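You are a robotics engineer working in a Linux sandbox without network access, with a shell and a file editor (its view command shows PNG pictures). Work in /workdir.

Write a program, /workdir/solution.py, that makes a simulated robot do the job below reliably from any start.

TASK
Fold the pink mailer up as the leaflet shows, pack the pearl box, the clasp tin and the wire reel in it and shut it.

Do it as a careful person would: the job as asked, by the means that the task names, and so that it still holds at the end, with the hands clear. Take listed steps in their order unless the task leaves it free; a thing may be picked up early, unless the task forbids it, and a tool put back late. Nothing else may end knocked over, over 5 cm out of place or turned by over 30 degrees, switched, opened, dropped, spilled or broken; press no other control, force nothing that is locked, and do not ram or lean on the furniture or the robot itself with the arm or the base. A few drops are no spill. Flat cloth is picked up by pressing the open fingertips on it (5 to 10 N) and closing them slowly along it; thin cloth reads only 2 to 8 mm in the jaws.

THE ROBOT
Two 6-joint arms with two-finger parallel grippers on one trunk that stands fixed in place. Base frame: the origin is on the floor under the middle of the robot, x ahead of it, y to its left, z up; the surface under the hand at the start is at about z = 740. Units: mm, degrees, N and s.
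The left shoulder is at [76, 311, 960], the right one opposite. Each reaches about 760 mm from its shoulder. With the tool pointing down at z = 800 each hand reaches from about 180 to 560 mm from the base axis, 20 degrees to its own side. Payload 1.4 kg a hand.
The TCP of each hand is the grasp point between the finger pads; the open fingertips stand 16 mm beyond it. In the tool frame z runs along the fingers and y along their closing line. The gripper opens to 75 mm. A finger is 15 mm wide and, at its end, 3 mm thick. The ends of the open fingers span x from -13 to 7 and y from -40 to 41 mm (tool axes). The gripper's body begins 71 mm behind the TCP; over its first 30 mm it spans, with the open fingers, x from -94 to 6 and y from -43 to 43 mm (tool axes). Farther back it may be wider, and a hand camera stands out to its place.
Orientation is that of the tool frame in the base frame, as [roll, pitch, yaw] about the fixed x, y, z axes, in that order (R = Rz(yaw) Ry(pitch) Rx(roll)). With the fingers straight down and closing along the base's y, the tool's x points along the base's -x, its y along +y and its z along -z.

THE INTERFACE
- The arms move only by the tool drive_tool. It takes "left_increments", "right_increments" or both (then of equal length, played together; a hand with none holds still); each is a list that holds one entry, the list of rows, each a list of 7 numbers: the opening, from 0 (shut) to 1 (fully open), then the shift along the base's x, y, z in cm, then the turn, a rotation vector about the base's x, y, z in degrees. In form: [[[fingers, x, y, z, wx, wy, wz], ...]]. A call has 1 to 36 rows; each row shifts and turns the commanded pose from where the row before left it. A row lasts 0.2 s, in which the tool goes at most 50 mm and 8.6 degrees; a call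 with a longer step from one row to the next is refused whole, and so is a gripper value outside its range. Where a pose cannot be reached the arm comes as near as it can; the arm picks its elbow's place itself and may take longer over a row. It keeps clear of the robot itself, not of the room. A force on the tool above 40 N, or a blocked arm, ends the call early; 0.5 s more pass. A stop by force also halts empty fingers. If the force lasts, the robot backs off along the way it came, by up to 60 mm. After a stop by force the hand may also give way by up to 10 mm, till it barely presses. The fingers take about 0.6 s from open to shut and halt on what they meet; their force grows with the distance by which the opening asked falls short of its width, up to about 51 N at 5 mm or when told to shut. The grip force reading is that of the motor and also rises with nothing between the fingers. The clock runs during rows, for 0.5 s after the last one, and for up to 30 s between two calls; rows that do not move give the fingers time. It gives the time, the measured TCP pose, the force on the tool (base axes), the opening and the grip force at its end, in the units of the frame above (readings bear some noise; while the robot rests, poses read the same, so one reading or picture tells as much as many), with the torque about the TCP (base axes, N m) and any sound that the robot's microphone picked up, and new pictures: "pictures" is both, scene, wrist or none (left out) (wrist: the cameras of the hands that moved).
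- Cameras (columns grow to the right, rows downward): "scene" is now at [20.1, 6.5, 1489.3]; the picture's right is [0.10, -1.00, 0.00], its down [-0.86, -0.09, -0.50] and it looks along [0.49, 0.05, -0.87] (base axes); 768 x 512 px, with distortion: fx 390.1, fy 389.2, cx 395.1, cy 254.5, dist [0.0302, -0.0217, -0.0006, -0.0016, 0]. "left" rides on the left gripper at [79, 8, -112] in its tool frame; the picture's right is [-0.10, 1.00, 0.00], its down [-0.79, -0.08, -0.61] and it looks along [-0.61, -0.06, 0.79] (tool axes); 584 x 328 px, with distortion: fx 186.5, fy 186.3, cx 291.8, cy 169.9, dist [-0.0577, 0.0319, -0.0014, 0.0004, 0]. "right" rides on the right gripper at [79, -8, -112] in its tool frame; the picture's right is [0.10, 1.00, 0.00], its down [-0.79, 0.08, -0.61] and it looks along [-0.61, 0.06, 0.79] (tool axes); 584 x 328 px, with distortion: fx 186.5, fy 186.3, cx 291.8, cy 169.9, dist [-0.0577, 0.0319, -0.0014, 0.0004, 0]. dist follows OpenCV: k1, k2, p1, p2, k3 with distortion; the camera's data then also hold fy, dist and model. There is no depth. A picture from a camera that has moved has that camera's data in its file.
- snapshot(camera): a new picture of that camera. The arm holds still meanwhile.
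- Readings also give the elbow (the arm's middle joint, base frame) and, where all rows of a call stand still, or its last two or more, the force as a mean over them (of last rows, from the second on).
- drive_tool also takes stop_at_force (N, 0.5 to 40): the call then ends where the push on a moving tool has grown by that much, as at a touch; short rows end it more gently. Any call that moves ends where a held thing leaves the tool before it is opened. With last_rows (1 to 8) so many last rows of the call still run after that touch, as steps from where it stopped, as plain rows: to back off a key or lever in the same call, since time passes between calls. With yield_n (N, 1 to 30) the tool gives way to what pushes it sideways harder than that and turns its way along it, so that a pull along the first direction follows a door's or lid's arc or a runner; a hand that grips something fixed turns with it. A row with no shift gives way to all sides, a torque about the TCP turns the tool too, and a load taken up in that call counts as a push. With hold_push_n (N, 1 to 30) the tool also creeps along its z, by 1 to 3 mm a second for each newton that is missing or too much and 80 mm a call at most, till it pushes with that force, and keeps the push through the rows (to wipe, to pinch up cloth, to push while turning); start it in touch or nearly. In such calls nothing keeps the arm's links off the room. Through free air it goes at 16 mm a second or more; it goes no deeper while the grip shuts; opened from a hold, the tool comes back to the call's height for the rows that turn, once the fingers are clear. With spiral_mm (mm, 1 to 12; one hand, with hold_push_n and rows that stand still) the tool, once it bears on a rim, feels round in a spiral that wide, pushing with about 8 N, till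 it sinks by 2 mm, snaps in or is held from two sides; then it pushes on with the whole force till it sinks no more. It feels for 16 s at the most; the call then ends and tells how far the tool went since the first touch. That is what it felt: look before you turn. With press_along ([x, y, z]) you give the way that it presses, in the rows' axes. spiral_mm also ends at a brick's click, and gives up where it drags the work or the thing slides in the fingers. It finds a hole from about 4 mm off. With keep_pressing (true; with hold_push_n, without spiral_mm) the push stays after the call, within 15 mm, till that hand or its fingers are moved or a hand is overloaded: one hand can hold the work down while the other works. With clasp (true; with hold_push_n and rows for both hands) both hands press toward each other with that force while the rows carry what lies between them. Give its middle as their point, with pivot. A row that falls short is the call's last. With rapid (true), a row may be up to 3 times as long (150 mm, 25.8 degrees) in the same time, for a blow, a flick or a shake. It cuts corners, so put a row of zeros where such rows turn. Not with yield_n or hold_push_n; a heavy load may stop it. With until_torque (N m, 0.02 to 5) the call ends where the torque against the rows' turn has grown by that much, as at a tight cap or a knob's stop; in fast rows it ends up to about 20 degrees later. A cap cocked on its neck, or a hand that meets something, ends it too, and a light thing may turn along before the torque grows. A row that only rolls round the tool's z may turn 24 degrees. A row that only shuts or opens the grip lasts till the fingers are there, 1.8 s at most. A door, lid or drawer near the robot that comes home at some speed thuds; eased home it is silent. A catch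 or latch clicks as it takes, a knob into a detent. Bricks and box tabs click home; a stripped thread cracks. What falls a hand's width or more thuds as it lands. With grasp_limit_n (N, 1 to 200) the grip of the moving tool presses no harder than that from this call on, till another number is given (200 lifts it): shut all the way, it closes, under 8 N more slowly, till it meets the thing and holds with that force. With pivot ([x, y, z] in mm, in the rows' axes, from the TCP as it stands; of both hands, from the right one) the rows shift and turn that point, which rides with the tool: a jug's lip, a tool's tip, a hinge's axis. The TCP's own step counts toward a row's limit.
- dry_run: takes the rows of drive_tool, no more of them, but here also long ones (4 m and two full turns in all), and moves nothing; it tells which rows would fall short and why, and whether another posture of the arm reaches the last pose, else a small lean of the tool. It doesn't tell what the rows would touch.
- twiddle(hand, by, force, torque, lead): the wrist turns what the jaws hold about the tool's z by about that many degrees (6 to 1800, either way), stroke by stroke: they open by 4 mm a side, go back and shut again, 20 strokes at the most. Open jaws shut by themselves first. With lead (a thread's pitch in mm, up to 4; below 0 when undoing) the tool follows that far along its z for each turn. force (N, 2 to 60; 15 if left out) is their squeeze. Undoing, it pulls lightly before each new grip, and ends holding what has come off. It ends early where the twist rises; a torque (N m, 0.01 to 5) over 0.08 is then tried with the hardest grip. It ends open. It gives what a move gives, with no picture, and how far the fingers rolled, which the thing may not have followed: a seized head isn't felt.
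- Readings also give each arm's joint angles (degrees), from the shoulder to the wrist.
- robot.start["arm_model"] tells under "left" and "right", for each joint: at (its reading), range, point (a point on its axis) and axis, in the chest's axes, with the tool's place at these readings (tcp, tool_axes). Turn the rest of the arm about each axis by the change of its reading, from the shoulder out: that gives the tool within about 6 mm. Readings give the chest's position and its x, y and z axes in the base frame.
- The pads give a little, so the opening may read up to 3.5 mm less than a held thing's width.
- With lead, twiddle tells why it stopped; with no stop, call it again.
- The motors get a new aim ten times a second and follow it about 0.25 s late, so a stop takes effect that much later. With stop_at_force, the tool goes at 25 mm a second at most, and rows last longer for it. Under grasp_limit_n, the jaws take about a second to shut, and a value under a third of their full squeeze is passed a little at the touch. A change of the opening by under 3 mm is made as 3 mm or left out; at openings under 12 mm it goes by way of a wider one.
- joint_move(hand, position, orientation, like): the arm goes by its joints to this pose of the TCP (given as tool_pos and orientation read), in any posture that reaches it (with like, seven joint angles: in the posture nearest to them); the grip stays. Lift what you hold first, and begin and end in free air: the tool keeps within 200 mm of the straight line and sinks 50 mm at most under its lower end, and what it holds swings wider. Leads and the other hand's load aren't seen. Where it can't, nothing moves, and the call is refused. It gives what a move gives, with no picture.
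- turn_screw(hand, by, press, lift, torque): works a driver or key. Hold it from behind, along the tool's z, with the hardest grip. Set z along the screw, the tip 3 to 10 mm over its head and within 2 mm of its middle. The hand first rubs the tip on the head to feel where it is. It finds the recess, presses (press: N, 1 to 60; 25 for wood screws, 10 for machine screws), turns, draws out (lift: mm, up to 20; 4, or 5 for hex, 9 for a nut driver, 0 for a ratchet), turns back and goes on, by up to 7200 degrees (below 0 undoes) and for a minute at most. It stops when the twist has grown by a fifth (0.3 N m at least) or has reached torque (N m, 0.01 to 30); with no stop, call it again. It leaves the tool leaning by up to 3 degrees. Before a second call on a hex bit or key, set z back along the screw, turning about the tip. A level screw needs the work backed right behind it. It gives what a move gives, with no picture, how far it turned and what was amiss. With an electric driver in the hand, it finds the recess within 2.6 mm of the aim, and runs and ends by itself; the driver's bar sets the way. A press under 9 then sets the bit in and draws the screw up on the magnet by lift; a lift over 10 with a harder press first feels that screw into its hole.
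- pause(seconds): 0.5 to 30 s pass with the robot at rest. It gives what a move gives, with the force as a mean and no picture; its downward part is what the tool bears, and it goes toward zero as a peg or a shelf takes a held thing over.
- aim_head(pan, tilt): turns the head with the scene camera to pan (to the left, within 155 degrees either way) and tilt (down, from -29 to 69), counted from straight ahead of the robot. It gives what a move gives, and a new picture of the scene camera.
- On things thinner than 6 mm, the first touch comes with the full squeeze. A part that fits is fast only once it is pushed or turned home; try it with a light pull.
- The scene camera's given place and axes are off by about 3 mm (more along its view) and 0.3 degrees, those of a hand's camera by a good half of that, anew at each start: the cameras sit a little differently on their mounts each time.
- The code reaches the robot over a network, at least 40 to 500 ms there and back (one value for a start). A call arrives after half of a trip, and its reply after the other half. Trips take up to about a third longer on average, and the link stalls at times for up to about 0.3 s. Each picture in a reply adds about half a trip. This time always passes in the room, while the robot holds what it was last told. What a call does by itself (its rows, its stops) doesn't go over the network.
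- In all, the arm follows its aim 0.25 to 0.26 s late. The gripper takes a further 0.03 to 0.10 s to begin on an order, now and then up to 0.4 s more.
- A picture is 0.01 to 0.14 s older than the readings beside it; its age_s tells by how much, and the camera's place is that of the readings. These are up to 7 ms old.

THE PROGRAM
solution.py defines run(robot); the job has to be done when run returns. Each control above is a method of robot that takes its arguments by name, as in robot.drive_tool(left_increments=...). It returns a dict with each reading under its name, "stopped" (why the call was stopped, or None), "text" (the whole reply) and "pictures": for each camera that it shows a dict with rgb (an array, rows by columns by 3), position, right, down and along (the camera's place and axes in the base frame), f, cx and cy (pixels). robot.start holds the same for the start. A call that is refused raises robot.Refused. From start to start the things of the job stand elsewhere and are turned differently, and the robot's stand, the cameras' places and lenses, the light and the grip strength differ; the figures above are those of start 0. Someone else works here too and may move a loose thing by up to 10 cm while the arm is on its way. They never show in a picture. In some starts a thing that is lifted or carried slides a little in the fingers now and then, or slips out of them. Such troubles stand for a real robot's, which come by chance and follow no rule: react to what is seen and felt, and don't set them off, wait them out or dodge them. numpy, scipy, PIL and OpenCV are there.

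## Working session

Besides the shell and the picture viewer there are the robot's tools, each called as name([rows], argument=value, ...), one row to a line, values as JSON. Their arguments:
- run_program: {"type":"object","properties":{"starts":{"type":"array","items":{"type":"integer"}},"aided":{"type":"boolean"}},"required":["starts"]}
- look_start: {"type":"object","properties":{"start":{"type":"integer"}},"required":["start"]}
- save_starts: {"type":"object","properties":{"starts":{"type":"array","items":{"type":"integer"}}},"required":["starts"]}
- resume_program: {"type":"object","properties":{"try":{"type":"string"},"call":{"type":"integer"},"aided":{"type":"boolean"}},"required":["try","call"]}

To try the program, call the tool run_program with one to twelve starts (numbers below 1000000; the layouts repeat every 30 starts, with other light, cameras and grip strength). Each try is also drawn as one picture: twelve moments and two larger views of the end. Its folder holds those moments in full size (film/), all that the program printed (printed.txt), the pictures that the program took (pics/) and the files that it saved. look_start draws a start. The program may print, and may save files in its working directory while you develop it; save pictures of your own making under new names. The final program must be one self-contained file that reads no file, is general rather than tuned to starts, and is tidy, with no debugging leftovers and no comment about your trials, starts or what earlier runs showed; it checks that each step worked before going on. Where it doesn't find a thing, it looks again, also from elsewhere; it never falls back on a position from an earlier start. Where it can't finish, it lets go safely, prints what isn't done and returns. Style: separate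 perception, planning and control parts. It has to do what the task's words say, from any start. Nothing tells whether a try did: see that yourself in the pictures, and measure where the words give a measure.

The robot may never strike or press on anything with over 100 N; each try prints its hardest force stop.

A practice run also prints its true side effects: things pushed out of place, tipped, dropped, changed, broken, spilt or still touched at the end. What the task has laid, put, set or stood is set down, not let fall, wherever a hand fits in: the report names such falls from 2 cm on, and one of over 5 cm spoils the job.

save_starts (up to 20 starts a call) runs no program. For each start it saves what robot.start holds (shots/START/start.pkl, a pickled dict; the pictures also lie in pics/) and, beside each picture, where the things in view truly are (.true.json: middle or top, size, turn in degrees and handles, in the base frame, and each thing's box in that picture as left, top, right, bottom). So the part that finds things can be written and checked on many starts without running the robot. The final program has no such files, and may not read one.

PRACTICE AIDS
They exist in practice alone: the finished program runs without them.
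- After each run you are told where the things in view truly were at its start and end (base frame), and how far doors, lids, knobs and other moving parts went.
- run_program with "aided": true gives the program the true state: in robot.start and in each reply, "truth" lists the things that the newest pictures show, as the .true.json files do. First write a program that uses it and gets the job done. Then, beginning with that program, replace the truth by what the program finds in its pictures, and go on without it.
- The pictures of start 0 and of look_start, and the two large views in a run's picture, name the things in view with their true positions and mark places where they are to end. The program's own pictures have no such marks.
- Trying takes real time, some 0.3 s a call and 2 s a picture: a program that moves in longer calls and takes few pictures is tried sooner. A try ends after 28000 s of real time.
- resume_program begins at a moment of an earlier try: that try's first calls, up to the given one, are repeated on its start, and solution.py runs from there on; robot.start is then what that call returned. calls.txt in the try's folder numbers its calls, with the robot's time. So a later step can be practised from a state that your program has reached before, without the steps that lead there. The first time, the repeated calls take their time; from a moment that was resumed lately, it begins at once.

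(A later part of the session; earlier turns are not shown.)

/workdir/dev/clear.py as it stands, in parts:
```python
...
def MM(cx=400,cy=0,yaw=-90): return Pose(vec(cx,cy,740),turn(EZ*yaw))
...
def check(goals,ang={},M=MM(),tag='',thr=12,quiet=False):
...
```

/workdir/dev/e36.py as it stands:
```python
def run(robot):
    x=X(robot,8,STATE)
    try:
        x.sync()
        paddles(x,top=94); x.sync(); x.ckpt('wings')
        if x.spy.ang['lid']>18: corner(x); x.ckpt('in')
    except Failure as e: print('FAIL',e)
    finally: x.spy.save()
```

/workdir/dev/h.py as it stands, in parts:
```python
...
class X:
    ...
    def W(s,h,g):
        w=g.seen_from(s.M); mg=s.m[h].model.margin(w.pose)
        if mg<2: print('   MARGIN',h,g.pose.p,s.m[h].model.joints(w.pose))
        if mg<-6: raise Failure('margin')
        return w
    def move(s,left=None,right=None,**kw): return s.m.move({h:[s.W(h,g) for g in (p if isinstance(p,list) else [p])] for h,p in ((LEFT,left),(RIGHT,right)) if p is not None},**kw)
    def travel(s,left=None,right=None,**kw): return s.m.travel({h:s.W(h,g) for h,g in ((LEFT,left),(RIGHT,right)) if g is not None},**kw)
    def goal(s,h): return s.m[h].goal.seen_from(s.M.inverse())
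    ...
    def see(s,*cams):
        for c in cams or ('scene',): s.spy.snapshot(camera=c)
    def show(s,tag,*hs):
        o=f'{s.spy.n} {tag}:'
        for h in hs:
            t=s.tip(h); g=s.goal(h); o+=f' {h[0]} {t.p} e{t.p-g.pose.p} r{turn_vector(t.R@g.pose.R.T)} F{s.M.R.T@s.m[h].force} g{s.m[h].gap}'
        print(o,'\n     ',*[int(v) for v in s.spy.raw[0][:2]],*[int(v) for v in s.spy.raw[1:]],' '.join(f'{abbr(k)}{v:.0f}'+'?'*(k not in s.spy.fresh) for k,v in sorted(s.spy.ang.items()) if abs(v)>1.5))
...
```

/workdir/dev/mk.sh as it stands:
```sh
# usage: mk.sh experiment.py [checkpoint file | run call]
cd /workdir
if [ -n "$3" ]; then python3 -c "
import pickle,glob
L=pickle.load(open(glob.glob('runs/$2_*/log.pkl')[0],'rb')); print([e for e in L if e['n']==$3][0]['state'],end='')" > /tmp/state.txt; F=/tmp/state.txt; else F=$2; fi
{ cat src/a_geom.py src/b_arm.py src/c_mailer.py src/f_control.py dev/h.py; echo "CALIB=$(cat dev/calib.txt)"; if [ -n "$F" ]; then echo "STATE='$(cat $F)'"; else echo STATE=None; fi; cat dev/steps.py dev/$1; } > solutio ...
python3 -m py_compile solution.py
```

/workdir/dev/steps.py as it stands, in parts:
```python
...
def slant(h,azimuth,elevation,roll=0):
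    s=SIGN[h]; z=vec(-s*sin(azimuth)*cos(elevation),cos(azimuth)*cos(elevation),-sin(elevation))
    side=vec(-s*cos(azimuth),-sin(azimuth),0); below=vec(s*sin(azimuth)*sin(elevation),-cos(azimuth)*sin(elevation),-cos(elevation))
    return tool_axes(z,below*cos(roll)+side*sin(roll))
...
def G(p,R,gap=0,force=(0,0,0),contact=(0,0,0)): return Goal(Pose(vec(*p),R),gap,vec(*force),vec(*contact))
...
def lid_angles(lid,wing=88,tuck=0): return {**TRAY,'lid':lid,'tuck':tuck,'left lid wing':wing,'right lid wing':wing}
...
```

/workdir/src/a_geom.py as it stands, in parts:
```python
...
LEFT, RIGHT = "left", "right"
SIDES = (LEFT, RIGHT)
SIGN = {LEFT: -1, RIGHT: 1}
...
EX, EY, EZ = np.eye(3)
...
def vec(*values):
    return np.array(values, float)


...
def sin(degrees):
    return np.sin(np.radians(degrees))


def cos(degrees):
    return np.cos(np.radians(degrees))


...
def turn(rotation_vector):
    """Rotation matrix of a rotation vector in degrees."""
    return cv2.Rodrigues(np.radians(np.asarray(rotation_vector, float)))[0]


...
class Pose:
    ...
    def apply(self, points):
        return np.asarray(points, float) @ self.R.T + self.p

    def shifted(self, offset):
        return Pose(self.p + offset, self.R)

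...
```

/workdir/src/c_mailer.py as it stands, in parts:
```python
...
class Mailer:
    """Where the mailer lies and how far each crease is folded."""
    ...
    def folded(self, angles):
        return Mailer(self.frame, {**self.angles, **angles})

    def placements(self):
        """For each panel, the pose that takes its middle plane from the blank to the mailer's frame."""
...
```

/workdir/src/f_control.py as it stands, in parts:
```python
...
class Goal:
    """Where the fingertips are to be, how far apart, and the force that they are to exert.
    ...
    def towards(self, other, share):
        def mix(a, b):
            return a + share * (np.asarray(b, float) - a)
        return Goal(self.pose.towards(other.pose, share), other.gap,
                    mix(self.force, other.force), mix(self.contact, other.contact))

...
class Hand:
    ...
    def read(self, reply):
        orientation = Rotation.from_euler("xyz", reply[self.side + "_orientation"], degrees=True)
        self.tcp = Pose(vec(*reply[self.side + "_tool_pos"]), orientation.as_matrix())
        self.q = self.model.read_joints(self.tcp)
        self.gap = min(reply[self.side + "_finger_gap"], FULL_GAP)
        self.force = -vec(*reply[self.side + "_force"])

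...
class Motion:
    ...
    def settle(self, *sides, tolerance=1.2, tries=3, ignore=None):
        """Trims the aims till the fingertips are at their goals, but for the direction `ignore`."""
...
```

resume_program(try="075_start8", call=445, aided=true)

```text
start 8: the program ran to its end; ended at 833 s after 17 calls; force stops 0; side effects: none; picture: runs/076_start8/film.png
truly, at the start (base frame, mm): pink mailer middle [394.0, -21.0, 741.0], turned -88.0 degrees; pearl box middle [666.0, 266.0, 748.0], turned 91.0 degrees; pink mailer inside top [398.0, -21.0, 743.0], turned -88.0 degrees; clasp tin middle [423.0, 296.0, 748.0], turned 148.0 degrees; wire reel middle [491.0, -398.0, 748.0], turned 29.0 degrees; pink mailer right wall top middle [400.0, -186.0, 741.0], turned to 0.0 degrees (shut 90.0, open 0.0); pink mailer right outer wall middle [399.0, -151.0, 741.0], turned to -0.0 degrees (shut 90.0, open 0.0); pink mailer right front ear middle [312.0, -144.0, 741.0], turned to -0.0 degrees (shut 90.0, open 0.0); pink mailer right inner wall middle [402.0, -220.0, 741.0], turned to 0.0 degrees (shut 90.0, open 0.0); pink mailer left front ear middle [303.0, 95.0, 741.0], turned to -0.0 degrees (shut 90.0, open 0.0); pink mailer left outer wall middle [389.0, 109.0, 741.0], turned to -0.0 degrees (shut 90.0, open 0.0); pink mailer left wall top middle [387.0, 144.0, 741.0], turned to 0.0 degrees (shut 90.0, open 0.0); pink mailer right back ear middle [485.0, -138.0, 741.0], turned to 0.0 degrees (shut 90.0, open 0.0); pink mailer left inner wall middle [386.0, 178.0, 741.0], turned to 0.0 degrees (shut 90.0, open 0.0); pink mailer front wall middle [306.0, -25.0, 741.0], turned to 0.0 degrees (shut 90.0, open 0.0); pink mailer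 left back ear middle [476.0, 102.0, 741.0], turned to 0.0 degrees (shut 90.0, open 0.0)
truly, at the end (base frame, mm): pink mailer middle [412.0, -2.0, 741.0], turned -90.0 degrees; pearl box middle [419.0, -2.0, 751.0], turned -180.0 degrees; pink mailer inside top [416.0, -2.0, 743.0], turned -90.0 degrees; clasp tin middle [414.0, 45.0, 751.0], turned 62.0 degrees; wire reel middle [417.0, -55.0, 751.0], turned 133.0 degrees; pink mailer right lid wing middle [450.0, -103.0, 860.0], turned to 52.0 degrees (shut 90.0, open 0.0); pink mailer left lid wing middle [450.0, 100.0, 860.0], turned to 52.0 degrees (shut 90.0, open 0.0); pink mailer right wall top middle [413.0, -97.0, 805.0], turned to 80.6 degrees (shut 90.0, open 0.0); pink mailer left wall top middle [412.0, 94.0, 805.0], turned to 81.2 degrees (shut 90.0, open 0.0); pink mailer right outer wall middle [413.0, -100.0, 773.0], turned to 89.6 degrees (shut 90.0, open 0.0); pink mailer right inner wall middle [413.0, -93.0, 775.0], turned to 98.6 degrees (shut 90.0, open 0.0); pink mailer left outer wall middle [412.0, 97.0, 773.0], turned to 89.6 degrees (shut 90.0, open 0.0); pink mailer left inner wall middle [412.0, 90.0, 775.0], turned to 98.1 degrees (shut 90.0, open 0.0); pink mailer lid middle [468.0, -1.0, 859.0], turned to -1.1 degrees (shut 90.0, open 0.0); pink mailer tuck flap middle [443.0, -1.0, 926.0], turned to 66.3 degrees (shut 90.0, open 0.0); pink mailer front wall middle [356.0, -2.0, 773.0], turned to 89.7 degrees (shut 90.0, open 0.0)
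truly, parts that move: pink mailer right wall top turns from 90 (shut) to 0 (open) degrees: 0 at the start, 0 to 80.6 on the way, 80.6 at the end; pink mailer right outer wall turns from 90 (shut) to 0 (open) degrees: -0 at the start, -0 to 89.6 on the way, 89.6 at the end; pink mailer right front ear turns from 90 (shut) to 0 (open) degrees: -0 at the start, -0 to -0 on the way, -0 at the end; pink mailer right inner wall turns from 90 (shut) to 0 (open) degrees: 0 at the start, 0 to 98.7 on the way, 98.6 at the end; pink mailer left front ear turns from 90 (shut) to 0 (open) degrees: -0 at the start, -0 to -0 on the way, -0 at the end; pink mailer left outer wall turns from 90 (shut) to 0 (open) degrees: -0 at the start, -0 to 89.6 on the way, 89.6 at the end; pink mailer left wall top turns from 90 (shut) to 0 (open) degrees: 0 at the start, 0 to 81.2 on the way, 81.2 at the end; pink mailer right back ear turns from 90 (shut) to 0 (open) degrees: 0 at the start, 0 to 0 on the way, 0 at the end
450 ready: l [-140.9   36.5  133.5] e[1.  0.7 0.8] r[ 0.4  0.2 -0.5] F[ 0.4  1.3 -0.1] g0.0 r [141.7  34.8 132.2] e[-0.2 -1.  -0.4] r[ 0.2 -0.7  0.1] F[-0.6 -0.3  0.4] g0.0 
      414 0 -90 0 BW90 FW90? LBE90? LFE90? LIW98 LLW37 LOW90 LWT81 RBE90? RFE90? RIW99 RLW37 ROW90 RWT81 tuck67
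452 b 68: l [-106.8   22.4  133.5] e[1.3 0.3 0.7] r[ 0.1 -0.1 -0.2] F[ 0.6 -0.1 -0.4] g0.0 r [105.7  22.3 132.9] e[-2.4  0.2  0.1] r[0.2 0.1 0.3] F[ 0.7 -3.3 -0.2] g0.0 
      416 0 -90 0 BW90 FW90? LBE90? LFE90? LIW98 LLW66 LOW90 LWT81 RBE90? RFE90? RIW99 RLW67 ROW90 RWT81 tuck67
454 b 94: l [-85.6  20.  133.9] e[ 2.5 -0.3  1.1] r[-0.1 -0.3 -0.7] F[ 3.3  1.1 -0.7] g0.0 r [ 85.   18.2 132.9] e[-3.2 -2.1  0.1] r[0.  0.2 0.3] F[-2.9  0.7  2.9] g0.0 
      416 0 -90 0 BW90 FW90? LBE90? LFE90? LIW98 LLW93 LOW90 LWT81 lid-2 RBE90? RFE90? RIW99 RLW94 ROW90 RWT81 tuck67
456 lid 24: l [-82.3  -3.1 115. ] e[ 5.8 -0.2  2.1] r[ 0.1 -0.7 -0.8] F[-0.4 -4.1 -0.3] g0.0 r [ 82.3  -4.9 112. ] e[-5.8 -2.  -0.9] r[-0.1  0.7  0.8] F[-1.1 -2.2 -0.5] g0.0 
      415 0 -90 0 BW90? FW90 LBE90? LFE90? LIW98 LLW96 LOW90 LWT81 lid5 RBE90? RFE90? RIW99 RLW97 ROW90 RWT81 tuck66
458 lid 48: l [-80.5 -19.6  85.1] e[ 7.6 -2.3  1.4] r[-0.3 -1.2 -1.2] F[ 0.6 -0.3 -1.1] g0.0 r [ 80.8 -22.2  82.5] e[-7.3 -4.9 -1.1] r[-0.5  1.2  1. ] F[-1.9 -0.4 -1.1] g0.0 
      415 0 -90 0 BW90? FW90 LBE90? LFE90? LIW98 LLW92 LOW90 LWT81 lid5 RBE90? RFE90? RIW99 RLW92 ROW90 RWT81 tuck66
461 off: l [-136.6   -6.5  107. ] e[0.8 2.5 3.1] r[ 0.4  0.2 -0.2] F[ 0.1 -0.7  0.6] g0.0 r [135.3  -7.9 104.7] e[-2.1  1.1  0.8] r[ 0.4 -0.3  0.2] F[ 0.2 -0.9  0.1] g0.0 
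      412 -2 -90 0 BW90? FW90 LBE90? LFE90? LIW98 LLW52 LOW90 LWT81 RBE90? RFE90? RIW99 RLW52 ROW90 RWT81 tuck66
CKPT wings 462
```

```bash
cd /workdir; cat >> dev/steps.py <<'EOF'
def paddle_goal(h,b,L,el=58,tau=21,off=0,load=1,rest=35,point=0):
    s=SIGN[h]; P=Mailer(None).folded(lid_angles(L,b)).placements()['lid']
    n=np.interp(b,(0,40,70,90),(-5,26,36,34)); d=np.interp(b,(60,75,90),(51,39,35)); c=P.apply(vec(s*(87+d*cos(b)+4+off),119.5+70,n))
    R=turn(EZ*s*tau*cos(el))@turn(EY*s*tau*sin(el))@slant(h,0,el,0); R=Pose(c,R).towards(Pose(c,slant(h,72,30,0)),point).R
    N=0.75*(20+2.65*(b-max(rest,0.5*b)))/(d*sin(b))*(b>rest)
    arm=(c-P.apply(vec(0,119.5,0)))*vec(0,1,1); M=(80+3*L)*(L>3)
    return G(c,R,0,load*(-EX*s*N+M/2*np.cross(EX,arm)/(arm@arm)-EZ*0.15*N))
def paddles(x,low=48,top=96):
    def both(b,L,**k): return {h:paddle_goal(h,b,L,**k) for h in SIDES}
    def path(L): return {h:[p[h] for p in L] for h in SIDES}
    a=x.spy.ang; L=a['lid']+a['back wall']-88; b0=min(a[h+' lid wing'] for h in SIDES)
    x.move(**{h:Goal(x.goal(h).pose.shifted(vec(SIGN[h]*25,0,0))) for h in SIDES})
    x.travel(**both(b0,L,off=35,load=0)); x.move(**both(b0,L,off=10,load=0)); x.m.settle(*SIDES,tolerance=1.5); x.see(); x.show('ready',*SIDES)
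    x.move(**path([both(b,L) for b in (b0,55,68,82,top)]),speed=40); x.see(); x.show(f'b {top}',*SIDES)
    x.move(**path([both(top,L,point=p) for p in (0.5,1)]),speed=70); x.m.settle(*SIDES,tolerance=2); x.see(); x.show('point',*SIDES)
    for seq in ((12,24),(35,low)):
        x.move(**path([both(top,L,point=1) for L in seq]),speed=40); x.see(); x.show(f'lid {seq[-1]}',*SIDES)
    x.spy.pause(seconds=3)
    x.move(**path([both(92,36,load=0.5,point=1),both(88,32,load=0,off=4,point=1),both(88,32,load=0,off=45,point=1)]),speed=50); x.see(); x.show('off',*SIDES)
EOF
cat > dev/t.py <<'EOF'
exec(open('/workdir/dev/clear.py').read())
for M in (MM(412,0,-90),):
  for b,L,p in ((92,2,0.5),(92,2,1),(92,48,1)): check({h:paddle_goal(h,b,L,point=p) for h in SIDES},lid_angles(L,b,67),M,f'pad {b} {L}',12); print('    ',paddle_goal(RIGHT,b,L).pose.p,paddle_goal(RIGHT,b,L).pose.R[:,2]*100)
EOF
python3 dev/t.py | cut -c1-260; sh dev/mk.sh e36.py 075 445
```

```text
pad 92 2  l q[ 19.  13. 124.  -1.  64.  -7.] mg51 wind14 r q[ 19.  13. 124.  -1.  64.  -7.] mg51 wind14 | l.finger-left lid wing 8, r.finger-right lid wing 8
     [ 90.  25. 134.] [-36.  47. -81.]
pad 92 2  l q[ 14.  16. 125.  -4.  43. -39.] mg39 wind12 r q[ 14.  16. 125.  -4.  43. -39.] mg39 wind12 | l.finger-left lid wing 11, r.finger-right lid wing 11
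     [ 90.  25. 134.] [-36.  47. -81.]
pad 92 48  l q[ 16.  18. 138. -19.  44. -37.] mg37 wind14 r q[ 16.  18. 138. -19.  44. -37.] mg37 wind14 | l.finger-left lid wing 9, r.finger-right lid wing 9
     [ 90. -15.  89.] [-36.  47. -81.]
```

resume_program(try="075_start8", call=445, aided=true)

```text
start 8: the program ran to its end; ended at 840 s after 21 calls; force stops 0; side effects: none; picture: runs/077_start8/film.png
truly, at the start (base frame, mm): pink mailer middle [394.0, -21.0, 741.0], turned -88.0 degrees; pearl box middle [666.0, 266.0, 748.0], turned 91.0 degrees; pink mailer inside top [398.0, -21.0, 743.0], turned -88.0 degrees; clasp tin middle [423.0, 296.0, 748.0], turned 148.0 degrees; wire reel middle [491.0, -398.0, 748.0], turned 29.0 degrees; pink mailer right wall top middle [400.0, -186.0, 741.0], turned to 0.0 degrees (shut 90.0, open 0.0); pink mailer right outer wall middle [399.0, -151.0, 741.0], turned to -0.0 degrees (shut 90.0, open 0.0); pink mailer right front ear middle [312.0, -144.0, 741.0], turned to -0.0 degrees (shut 90.0, open 0.0); pink mailer right inner wall middle [402.0, -220.0, 741.0], turned to 0.0 degrees (shut 90.0, open 0.0); pink mailer left front ear middle [303.0, 95.0, 741.0], turned to -0.0 degrees (shut 90.0, open 0.0); pink mailer left outer wall middle [389.0, 109.0, 741.0], turned to -0.0 degrees (shut 90.0, open 0.0); pink mailer left wall top middle [387.0, 144.0, 741.0], turned to 0.0 degrees (shut 90.0, open 0.0); pink mailer right back ear middle [485.0, -138.0, 741.0], turned to 0.0 degrees (shut 90.0, open 0.0); pink mailer left inner wall middle [386.0, 178.0, 741.0], turned to 0.0 degrees (shut 90.0, open 0.0); pink mailer front wall middle [306.0, -25.0, 741.0], turned to 0.0 degrees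 (shut 90.0, open 0.0); pink mailer left back ear middle [476.0, 102.0, 741.0], turned to 0.0 degrees (shut 90.0, open 0.0)
truly, at the end (base frame, mm): pink mailer middle [434.0, 26.0, 741.0], turned -93.0 degrees; pearl box middle [440.0, 25.0, 751.0], turned 178.0 degrees; pink mailer inside top [438.0, 26.0, 743.0], turned -93.0 degrees; clasp tin middle [438.0, 72.0, 751.0], turned 59.0 degrees; wire reel middle [435.0, -29.0, 751.0], turned 130.0 degrees; pink mailer left wall top middle [439.0, 121.0, 805.0], turned to 81.2 degrees (shut 90.0, open 0.0); pink mailer left lid wing middle [477.0, 125.0, 860.0], turned to 53.5 degrees (shut 90.0, open 0.0); pink mailer right lid wing middle [467.0, -77.0, 860.0], turned to 52.3 degrees (shut 90.0, open 0.0); pink mailer left outer wall middle [439.0, 124.0, 773.0], turned to 89.6 degrees (shut 90.0, open 0.0); pink mailer left inner wall middle [439.0, 117.0, 775.0], turned to 98.1 degrees (shut 90.0, open 0.0); pink mailer right wall top middle [429.0, -69.0, 805.0], turned to 80.6 degrees (shut 90.0, open 0.0); pink mailer right outer wall middle [429.0, -72.0, 773.0], turned to 89.6 degrees (shut 90.0, open 0.0); pink mailer right inner wall middle [429.0, -65.0, 775.0], turned to 98.6 degrees (shut 90.0, open 0.0); pink mailer front wall middle [377.0, 29.0, 773.0], turned to 89.7 degrees (shut 90.0, open 0.0); pink mailer lid middle [491.0, 23.0, 859.0], turned to -0.2 degrees (shut 90.0, open 0.0); pink mailer tuck flap middle [465.0, 24.0, 926.0], turned to 65.3 degrees (shut 90.0, open 0.0)
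truly, parts that move: pink mailer right wall top turns from 90 (shut) to 0 (open) degrees: 0 at the start, 0 to 80.6 on the way, 80.6 at the end; pink mailer right outer wall turns from 90 (shut) to 0 (open) degrees: -0 at the start, -0 to 89.6 on the way, 89.6 at the end; pink mailer right front ear turns from 90 (shut) to 0 (open) degrees: -0 at the start, -0 to -0 on the way, -0 at the end; pink mailer right inner wall turns from 90 (shut) to 0 (open) degrees: 0 at the start, 0 to 98.6 on the way, 98.6 at the end; pink mailer left front ear turns from 90 (shut) to 0 (open) degrees: -0 at the start, -0 to -0 on the way, -0 at the end; pink mailer left outer wall turns from 90 (shut) to 0 (open) degrees: -0 at the start, -0 to 89.6 on the way, 89.6 at the end; pink mailer left wall top turns from 90 (shut) to 0 (open) degrees: 0 at the start, 0 to 81.2 on the way, 81.2 at the end; pink mailer right back ear turns from 90 (shut) to 0 (open) degrees: 0 at the start, 0 to 0 on the way, 0 at the end
451 ready: l [-142.4   37.1  134.4] e[-0.5  1.2 -0.2] r[0.1 0.1 0.3] F[0.  4.  0.6] g0.0 r [141.9  34.6 134. ] e[ 0.1 -1.2 -0.6] r[ 0.4 -0.6  0.2] F[-0.2  1.7 -0.4] g0.0 
      414 0 -90 0 BW90 FW90? LBE90? LFE90? LIW98 LLW37 LOW90 LWT81 RBE90? RFE90? RIW99 RLW37 ROW90 RWT81 tuck67
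453 b 94: l [-84.   23.1 134.7] e[ 4.5 -2.2 -0. ] r[-0.1 -0.2 -0.9] F[3.4 2.6 0.9] g0.0 r [ 84.2  24.2 133.8] e[-4.3 -1.1 -0.9] r[-0.4  0.5  0.7] F[-3.6  2.5  0.8] g0.0 
      419 0 -89 0 BW90 FW90? LBE90? LFE90? LIW98 LLW96 LOW90 LWT81 lid-2 RBE90? RFE90? RIW99 RLW96 ROW90 RWT81 tuck66
458 point: l [-88.8  26.2 133.1] e[-0.3  0.9 -1.6] r[-0.2 -0.1  0.3] F[ 0.9 -0.9 -1.6] g0.0 r [ 88.9  25.  134.3] e[ 0.3 -0.3 -0.5] r[0.1 0.2 0.2] F[-0.2  0.3 -0.2] g0.0 
      434 26 -93 0 BW90? FW90 LBE90? LFE90? LIW98 LLW54 LOW90 LWT81 RBE90? RFE90? RIW99 RLW66 ROW90 RWT81 tuck65
460 lid 24: l [-80.9  -9.  116. ] e[ 7.7 -9.9 -0.7] r[-1.8 -1.  -1.9] F[ 0.5 -0.6 -0.7] g0.0 r [ 81.3 -11.3 112.4] e[ -7.2 -12.3  -4.2] r[-2.   1.   1.8] F[-0.1 -1.1  0.7] g0.0 
      434 26 -93 0 BW90? FW90 LBE90? LFE90? LIW98 LLW54 LOW90 LWT81 RBE90? RFE90? RIW99 RLW52 ROW90 RWT81 tuck65
462 lid 48: l [-81.1 -27.7  85.3] e[  7.4 -12.4  -3.3] r[-2.  -1.1 -1.8] F[ 1.  -0.2 -1.2] g0.0 r [ 82.4 -26.6  84.2] e[ -6.1 -11.4  -4.5] r[-2.1  0.9  1.6] F[0.  0.9 0. ] g0.0 
      434 26 -93 0 BW90? FW90 LBE90? LFE90? LIW98 LLW54 LOW90 LWT81 RBE90? RFE90? RIW99 RLW52 ROW90 RWT81 tuck65
465 off: l [-136.    -6.1  107.4] e[ 1.2 -0.2 -0.6] r[-0.1 -0.2 -0. ] F[-1.3  0.5  0.6] g0.0 r [136.7  -4.1 106.1] e[-0.5  1.8 -1.9] r[0.4 0.2 0.1] F[0.6 2.5 0.6] g0.0 
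      434 26 -93 0 BW90? FW90 LBE90? LFE90? LIW98 LLW54 LOW90 LWT81 RBE90? RFE90? RIW99 RLW52 ROW90 RWT81 tuck65
CKPT wings 466
```

```bash
cd /workdir; cat >> dev/steps.py <<'EOF'
def fork_goal(h,b,L,d=36,a=70,O=(78,27,0),off=0,load=1,rest=33,gap=44):
    s=SIGN[h]; P=Mailer(None).folded(lid_angles(L,b)).placements(); W=P[h+' lid wing']
    c=W.apply(vec(s*(87+d),119.5+a,-2.5))+EX*s*off; R=slant(h,*O); y=np.sign(R[1,1]); contact=vec(-3,y*gap/2,0)
    N=0.8*(20+2.65*(b-max(rest,0.5*b)))/(d*sin(b))*(b>rest)
    arm=(c-P['lid'].apply(vec(0,119.5,0)))*vec(0,1,1); M=(80+3*L)*(L>3)
    return Goal(Pose(c-R@contact,R),gap,load*(-EX*s*N+M/2*np.cross(EX,arm)/(arm@arm)-EZ*0.1*N),contact)
def forks(x,low=48,top=92):
    def both(b,L,**k): return {h:fork_goal(h,b,L,**k) for h in SIDES}
    def path(L): return {h:[p[h] for p in L] for h in SIDES}
    a=x.spy.ang; L=a['lid']+a['back wall']-88; b0=min(a[h+' lid wing'] for h in SIDES)
    x.travel(**both(b0,L,off=40,load=0)); x.move(**both(b0,L,off=9,load=0)); x.m.settle(*SIDES,tolerance=1.5); x.see(); x.show('ready',*SIDES)
    for seq in ((b0,50,62),(77,top)):
        x.move(**path([both(b,L) for b in seq]),speed=40); x.see(); x.show(f'b {seq[-1]}',*SIDES)
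    for seq in ((12,24),(35,low)):
        x.move(**path([both(top,L) for L in seq]),speed=40); x.see(); x.show(f'lid {seq[-1]}',*SIDES)
    x.spy.pause(seconds=3)
    x.move(**path([both(92,36,load=0.5),both(88,32,load=0,off=4),both(88,32,load=0,off=45)]),speed=50); x.see(); x.show('off',*SIDES)
EOF
cat > dev/t.py <<'EOF'
exec(open('/workdir/dev/clear.py').read())
for M in (MM(412,0,-90),):
  for b,L,p in ((37,2,40),(37,2,0),(92,2,0),(92,48,0)): check({h:fork_goal(h,b,L,off=p) for h in SIDES},lid_angles(L,b,67),M,f'fork {b} {L}',12); print('    ',fork_goal(RIGHT,b,L).pose.p)
EOF
python3 dev/t.py | cut -c1-260; sed -i 's/paddles(x,top=94)/forks(x)/' dev/e36.py; sh dev/mk.sh e36.py 075 445
```

```text
fork 37 2  l q[  2.  19. 121.  16.  30. -62.] mg27 wind4 r q[  2.  19. 121.  16.  30. -62.] mg27 wind4 | 
     [114.  17. 132.]
fork 37 2  l q[  8.  18. 123.   5.  33. -51.] mg30 wind4 r q[  8.  18. 123.   5.  33. -51.] mg30 wind4 | l.finger-left lid wing 9, r.finger-right lid wing 9
     [114.  17. 132.]
fork 92 2  l q[ 14.  16. 128.  -4.  37. -44.] mg32 wind12 r q[ 14.  16. 128.  -4.  37. -44.] mg32 wind12 | 
     [ 85.   1. 132.]
fork 92 48  l q[ 15.  18. 141. -21.  38. -41.] mg34 wind13 r q[ 15.  18. 141. -21.  38. -41.] mg34 wind13 | l.finger-left lid wing 12, r.finger-right lid wing 12
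     [ 85. -39.  84.]
```

resume_program(try="075_start8", call=445, aided=true)

```text
start 8: the program ran to its end; ended at 835 s after 18 calls; force stops 0; side effects: none; picture: runs/078_start8/film.png
truly, at the start (base frame, mm): pink mailer middle [394.0, -21.0, 741.0], turned -88.0 degrees; pearl box middle [666.0, 266.0, 748.0], turned 91.0 degrees; pink mailer inside top [398.0, -21.0, 743.0], turned -88.0 degrees; clasp tin middle [423.0, 296.0, 748.0], turned 148.0 degrees; wire reel middle [491.0, -398.0, 748.0], turned 29.0 degrees; pink mailer right wall top middle [400.0, -186.0, 741.0], turned to 0.0 degrees (shut 90.0, open 0.0); pink mailer right outer wall middle [399.0, -151.0, 741.0], turned to -0.0 degrees (shut 90.0, open 0.0); pink mailer right front ear middle [312.0, -144.0, 741.0], turned to -0.0 degrees (shut 90.0, open 0.0); pink mailer right inner wall middle [402.0, -220.0, 741.0], turned to 0.0 degrees (shut 90.0, open 0.0); pink mailer left front ear middle [303.0, 95.0, 741.0], turned to -0.0 degrees (shut 90.0, open 0.0); pink mailer left outer wall middle [389.0, 109.0, 741.0], turned to -0.0 degrees (shut 90.0, open 0.0); pink mailer left wall top middle [387.0, 144.0, 741.0], turned to 0.0 degrees (shut 90.0, open 0.0); pink mailer right back ear middle [485.0, -138.0, 741.0], turned to 0.0 degrees (shut 90.0, open 0.0); pink mailer left inner wall middle [386.0, 178.0, 741.0], turned to 0.0 degrees (shut 90.0, open 0.0); pink mailer front wall middle [306.0, -25.0, 741.0], turned to 0.0 degrees (shut 90.0, open 0.0); pink mailer left back ear middle [476.0, 102.0, 741.0], turned to 0.0 degrees (shut 90.0, open 0.0)
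truly, at the end (base frame, mm): pink mailer middle [337.0, -8.0, 741.0], turned -91.0 degrees; pearl box middle [346.0, -8.0, 751.0], turned -180.0 degrees; pink mailer inside top [341.0, -8.0, 743.0], turned -91.0 degrees; clasp tin middle [341.0, 42.0, 751.0], turned 60.0 degrees; wire reel middle [343.0, -62.0, 751.0], turned 133.0 degrees; pink mailer right lid wing middle [377.0, -115.0, 859.0], turned to 32.3 degrees (shut 90.0, open 0.0); pink mailer left lid wing middle [379.0, 99.0, 859.0], turned to 31.8 degrees (shut 90.0, open 0.0); pink mailer right wall top middle [336.0, -103.0, 805.0], turned to 80.6 degrees (shut 90.0, open 0.0); pink mailer left wall top middle [338.0, 87.0, 805.0], turned to 81.2 degrees (shut 90.0, open 0.0); pink mailer right outer wall middle [336.0, -106.0, 773.0], turned to 89.6 degrees (shut 90.0, open 0.0); pink mailer right inner wall middle [336.0, -99.0, 775.0], turned to 98.6 degrees (shut 90.0, open 0.0); pink mailer left outer wall middle [338.0, 91.0, 773.0], turned to 89.6 degrees (shut 90.0, open 0.0); pink mailer left inner wall middle [338.0, 84.0, 775.0], turned to 98.1 degrees (shut 90.0, open 0.0); pink mailer lid middle [390.0, -8.0, 859.0], turned to 0.9 degrees (shut 90.0, open 0.0); pink mailer tuck flap middle [362.0, -8.0, 925.0], turned to 66.1 degrees (shut 90.0, open 0.0); pink mailer back wall middle [393.0, -8.0, 773.0], turned to 91.1 degrees (shut 90.0, open 0.0)
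truly, parts that move: pink mailer right wall top turns from 90 (shut) to 0 (open) degrees: 0 at the start, 0 to 80.6 on the way, 80.6 at the end; pink mailer right outer wall turns from 90 (shut) to 0 (open) degrees: -0 at the start, -0 to 89.6 on the way, 89.6 at the end; pink mailer right front ear turns from 90 (shut) to 0 (open) degrees: -0 at the start, -0 to -0 on the way, -0 at the end; pink mailer right inner wall turns from 90 (shut) to 0 (open) degrees: 0 at the start, 0 to 98.6 on the way, 98.6 at the end; pink mailer left front ear turns from 90 (shut) to 0 (open) degrees: -0 at the start, -0 to -0 on the way, -0 at the end; pink mailer left outer wall turns from 90 (shut) to 0 (open) degrees: -0 at the start, -0 to 89.6 on the way, 89.6 at the end; pink mailer left wall top turns from 90 (shut) to 0 (open) degrees: 0 at the start, 0 to 81.2 on the way, 81.2 at the end; pink mailer right back ear turns from 90 (shut) to 0 (open) degrees: 0 at the start, 0 to 0 on the way, 0 at the end
451 ready: l [-122.6   16.7  131.5] e[ 0.5 -1.3 -0.5] r[-0.1  0.1 -0.2] F[-0.7  1.9  0. ] g44.0 r [122.9  17.8 132.5] e[-0.2 -0.2  0.6] r[ 0.1  0.2 -0.3] F[ 0.1 -0.7  0.1] g44.0 
      414 0 -90 0 BW90 FW90? LBE90? LFE90? LIW98 LLW37 LOW90 LWT81 RBE90? RFE90? RIW99 RLW37 ROW90 RWT81 tuck67
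453 b 62: l [-100.4    7.6  136.1] e[2.5 0.7 4. ] r[ 0.7 -0.6 -0.3] F[ 2.6 -5.   2.3] g44.0 r [100.6   9.6 133.8] e[-2.2  2.7  1.7] r[0.9 0.7 0.3] F[-2.3 -3.5  0.2] g44.0 
      408 -1 -90 0 BW90 FW90? LBE90? LFE90? LIW98 LLW52 LOW90 LWT81 lid2 RBE90? RFE90? RIW99 RLW48 ROW90 RWT81 tuck66
455 b 92: l [-86.7   7.1 134.5] e[-1.7  5.6  2.4] r[1.3 0.  0.7] F[ 1.4 -0.7  0. ] g44.0 r [ 85.6   7.7 133.3] e[0.6 6.3 1.2] r[ 1.2  0.2 -0.7] F[-1.  -3.5  1.6] g44.2 
      390 0 -90 0 BW91 FW90? LBE90? LFE90? LIW98 LLW37 LOW90 LWT81 lid3 RBE90? RFE90? RIW99 RLW37 ROW90 RWT81 tuck66
457 lid 24: l [-78.  -25.6 116.3] e[ 7.  -2.8  3.2] r[ 0.3 -1.2 -1.5] F[-1.  -2.8 -0.9] g44.0 r [ 78.1 -26.9 112.2] e[-6.9 -4.1 -0.9] r[-0.1  1.1  1.4] F[-0.6 -1.7 -0.5] g44.0 
      356 -7 -91 0 BW91 FW90? LBE90? LFE90? LIW98 LLW37 LOW90 LWT81 lid4 RBE90? RFE90? RIW99 RLW37 ROW90 RWT81 tuck66
459 lid 48: l [-78.5 -41.6  88.7] e[ 6.5 -3.1  4.3] r[ 0.4 -1.5 -1.7] F[-0.7 -0.9 -1.3] g44.0 r [ 78.4 -41.7  89.2] e[-6.6 -3.2  4.7] r[0.4 1.7 1.6] F[-0.7 -2.3 -0.3] g44.0 
      339 -8 -91 0 BW91 FW90? LBE90? LFE90? LIW98 LLW37 LOW90 LWT81 lid3 RBE90? RFE90? RIW99 RLW38 ROW90 RWT81 tuck66
462 off: l [-132.2  -29.1  105.9] e[0.3 0.1 1.4] r[-0.2 -0.3 -0.3] F[-1.3  0.3  1.2] g44.0 r [130.5 -30.1 102.5] e[-2.  -0.9 -2. ] r[-0.   0.4 -0.3] F[ 0.3 -0.3  1.1] g44.0 
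      337 -8 -91 0 BW91 FW90? LBE90? LFE90? LIW98 LLW32 LOW90 LWT81 RBE90? RFE90? RIW99 RLW32 ROW90 RWT81 tuck66
CKPT wings 463
```

```bash
cd /workdir; ls; ls src dev; wc -l src/*.py dev/*.py; cat dev/mk.sh; cat dev/h.py
```

```text
__pycache__
dev
geo0.py
ortho0.py
pics
runs
shots
solution.py
src
start0
dev:
c1.py
c2.py
c3.py
c4.py
c5.py
c6.py
c7.py
cal.pkl
calib.txt
cam.py
clear.py
e1.py
e10.py
e11.py
e12.py
e13.py
e14.py
e15.py
e16.py
e17.py
e18.py
e19.py
e2.py
e20.py
e21.py
e22.py
e23.py
e24.py
e25.py
e26.py
e27.py
e28.py
e29.py
e3.py
e30.py
e31.py
e32.py
e33.py
e34.py
e35.py
e36.py
e4.py
e5.py
e6.py
e7.py
e8.py
e9.py
flat.py
h.py
kin.py
last.sh
lay.py
lib0.py
lib1.py
mk.sh
model.py
mont.py
off.py
pr.sh
steps.py
t.py
t1.py
t2.py
t3.py
t4.py
t5.py

src:
a_geom.py
b_arm.py
c_mailer.py
f_control.py
    93 src/a_geom.py
   102 src/b_arm.py
    88 src/c_mailer.py
   180 src/f_control.py
    38 dev/c1.py
    40 dev/c2.py
    43 dev/c3.py
     9 dev/c4.py
    18 dev/c5.py
     8 dev/c6.py
    13 dev/c7.py
    17 dev/cam.py
    86 dev/clear.py
    19 dev/e1.py
    15 dev/e10.py
    29 dev/e11.py
    19 dev/e12.py
    18 dev/e13.py
    15 dev/e14.py
     6 dev/e15.py
    10 dev/e16.py
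     6 dev/e17.py
     6 dev/e18.py
    16 dev/e19.py
    18 dev/e2.py
     8 dev/e20.py
     7 dev/e21.py
    11 dev/e22.py
     9 dev/e23.py
     7 dev/e24.py
     7 dev/e25.py
    19 dev/e26.py
    12 dev/e27.py
     5 dev/e28.py
     5 dev/e29.py
    17 dev/e3.py
    13 dev/e30.py
     7 dev/e31.py
    21 dev/e32.py
     7 dev/e33.py
    12 dev/e34.py
     8 dev/e35.py
     8 dev/e36.py
    16 dev/e4.py
    18 dev/e5.py
    13 dev/e6.py
     9 dev/e7.py
    18 dev/e8.py
     9 dev/e9.py
    44 dev/flat.py
    71 dev/h.py
    28 dev/kin.py
     6 dev/lay.py
    67 dev/lib0.py
    24 dev/lib1.py
    30 dev/model.py
    14 dev/mont.py
     5 dev/off.py
   967 dev/steps.py
     3 dev/t.py
    14 dev/t1.py
     9 dev/t2.py
    21 dev/t3.py
    66 dev/t4.py
    18 dev/t5.py
  2565 total
# usage: mk.sh experiment.py [checkpoint file | run call]
cd /workdir
if [ -n "$3" ]; then python3 -c "
import pickle,glob
L=pickle.load(open(glob.glob('runs/$2_*/log.pkl')[0],'rb')); print([e for e in L if e['n']==$3][0]['state'],end='')" > /tmp/state.txt; F=/tmp/state.txt; else F=$2; fi
{ cat src/a_geom.py src/b_arm.py src/c_mailer.py src/f_control.py dev/h.py; echo "CALIB=$(cat dev/calib.txt)"; if [ -n "$F" ]; then echo "STATE='$(cat $F)'"; else echo STATE=None; fi; cat dev/steps.py dev/$1; } > solution.py
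python3 -m py_compile solution.py
import pickle, base64
np.set_printoptions(precision=1, suppress=True, linewidth=200)
def short(n):
    n=n[12:]
    return 'tuck' if 'tuck' in n else n
def abbr(n): return ''.join(w[0] for w in n.split()).upper() if ' ' in n else n
def things(r):
    t=r.get('truth',[])
    return t['things'] if isinstance(t,dict) else t
class Spy:
    def __init__(s,robot,n=0): s.robot=robot; s.start=robot.start; s.Refused=robot.Refused; s.n=n; s.log=[]; s.tag=''; s.ang={}; s.items={}; s.fresh=set(); s.M=None; s.m=None; s.x=None; s.take(robot.start)
    def take(s,r):
        seen={}
        for x in things(r):
            if x['name']=='pink mailer': s.M=Pose(vec(*x['centre'][:2],740),turn(EZ*x['yaw'])); s.raw=(x['centre'],x['yaw'],x['tilt'])
            elif 'now' in x: s.ang[short(x['name'])]=x['now']; seen[short(x['name'])]=x
            elif 'pink' not in x['name']: s.items[x['name']]=x
        if not seen or s.M is None: return
        s.fresh=set(seen); ax=lambda n: s.M.R.T@vec(*seen[n]['axis'])
        def tilt(n,e):
            u=ax(n)*(-1 if 'right' in n else 1)*e; return np.degrees(np.arctan2(u[2],u[1]*e))
        def put(n,v):
            if n not in s.fresh and len(v): s.ang[n]=float(np.mean(v)); s.fresh.add(n)
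        for end,e in END_SIGN.items(): put(end+' wall',[tilt(n,e) for n in seen if n.endswith(end+' ear')])
        if 'back wall' in s.fresh: put('lid',[wrap(tilt(n,1)-s.ang['back wall']) for n in seen if 'wing' in n])
    def __getattr__(s,k):
        def f(**kw):
            r=getattr(s.robot,k)(**kw); s.n+=1; s.take(r)
            s.log.append(dict(n=s.n,tag=s.tag,call=k,r=dict(r),errors={h:s.m[h].model.errors.copy() for h in SIDES} if s.m else None,state=s.x.state() if s.x else None))
            odd=[x for x in r['text'].split('\n') if not x.startswith(('left_','right_','chest','head','time_s','left joints','right joints','stops so far'))]
            if odd and k!='snapshot': print('   !',s.n,' | '.join(odd)[:260])
            if r.get('stopped'): raise Failure('stopped')
            return r
        return f
    def save(s): pickle.dump(s.log,open('log.pkl','wb'))
class X:
    """experiment helper, all in the mailer frame"""
    def __init__(s,robot,start=None,state=None):
        s.spy=Spy(robot); s.m=Motion(s.spy); s.spy.m=s.m; s.M=s.spy.M; s.held=None; s.spy.x=s
        if state:
            d=pickle.loads(base64.b64decode(state)); s.spy.n=d['n']; s.spy.ang=dict(d['ang'],**s.spy.ang); s.M=Pose(*d['M']); s.spy.M=s.spy.M or s.M
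            if 'held' in d: h,g,way=d['held']; s.held=(h,Goal(Pose(g[0],g[1]),*g[2:]),way)
            for h in SIDES:
                a=s.m[h]; a.model.errors,a.aim,a.trim,g=d[h]; a.goal=Goal(Pose(g[0],g[1]),*g[2:])
        else:
            for h in SIDES: s.m[h].model.errors=np.array(CALIB[start][h]); s.m[h].forget_aim()
    def ckpt(s,name): print('CKPT',name,s.spy.n)
    def state(s):
        d=dict(n=s.spy.n,ang=s.spy.ang,M=(s.M.p,s.M.R))
        if s.held: h,g,way=s.held; d['held']=(h,(g.pose.p,g.pose.R,g.gap,g.force,g.contact),way)
        for h in SIDES: a=s.m[h]; g=a.goal; d[h]=(a.model.errors,a.aim,a.trim,(g.pose.p,g.pose.R,g.gap,g.force,g.contact))
        return base64.b64encode(pickle.dumps(d)).decode()
    def W(s,h,g):
        w=g.seen_from(s.M); mg=s.m[h].model.margin(w.pose)
        if mg<2: print('   MARGIN',h,g.pose.p,s.m[h].model.joints(w.pose))
        if mg<-6: raise Failure('margin')
        return w
    def move(s,left=None,right=None,**kw): return s.m.move({h:[s.W(h,g) for g in (p if isinstance(p,list) else [p])] for h,p in ((LEFT,left),(RIGHT,right)) if p is not None},**kw)
    def travel(s,left=None,right=None,**kw): return s.m.travel({h:s.W(h,g) for h,g in ((LEFT,left),(RIGHT,right)) if g is not None},**kw)
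    def goal(s,h): return s.m[h].goal.seen_from(s.M.inverse())
    def tip(s,h): return s.M.inverse()@s.m[h].tip
    def sync(s): s.see(); s.M=s.spy.M
    def see(s,*cams):
        for c in cams or ('scene',): s.spy.snapshot(camera=c)
    def show(s,tag,*hs):
        o=f'{s.spy.n} {tag}:'
        for h in hs:
            t=s.tip(h); g=s.goal(h); o+=f' {h[0]} {t.p} e{t.p-g.pose.p} r{turn_vector(t.R@g.pose.R.T)} F{s.M.R.T@s.m[h].force} g{s.m[h].gap}'
        print(o,'\n     ',*[int(v) for v in s.spy.raw[0][:2]],*[int(v) for v in s.spy.raw[1:]],' '.join(f'{abbr(k)}{v:.0f}'+'?'*(k not in s.spy.fresh) for k,v in sorted(s.spy.ang.items()) if abs(v)>1.5))
def park(x,*hs):
    x.m.travel({h:Goal(Pose(vec(270,-SIGN[h]*400,930),tool_axes(-EZ,-EX)),0) for h in hs})
```

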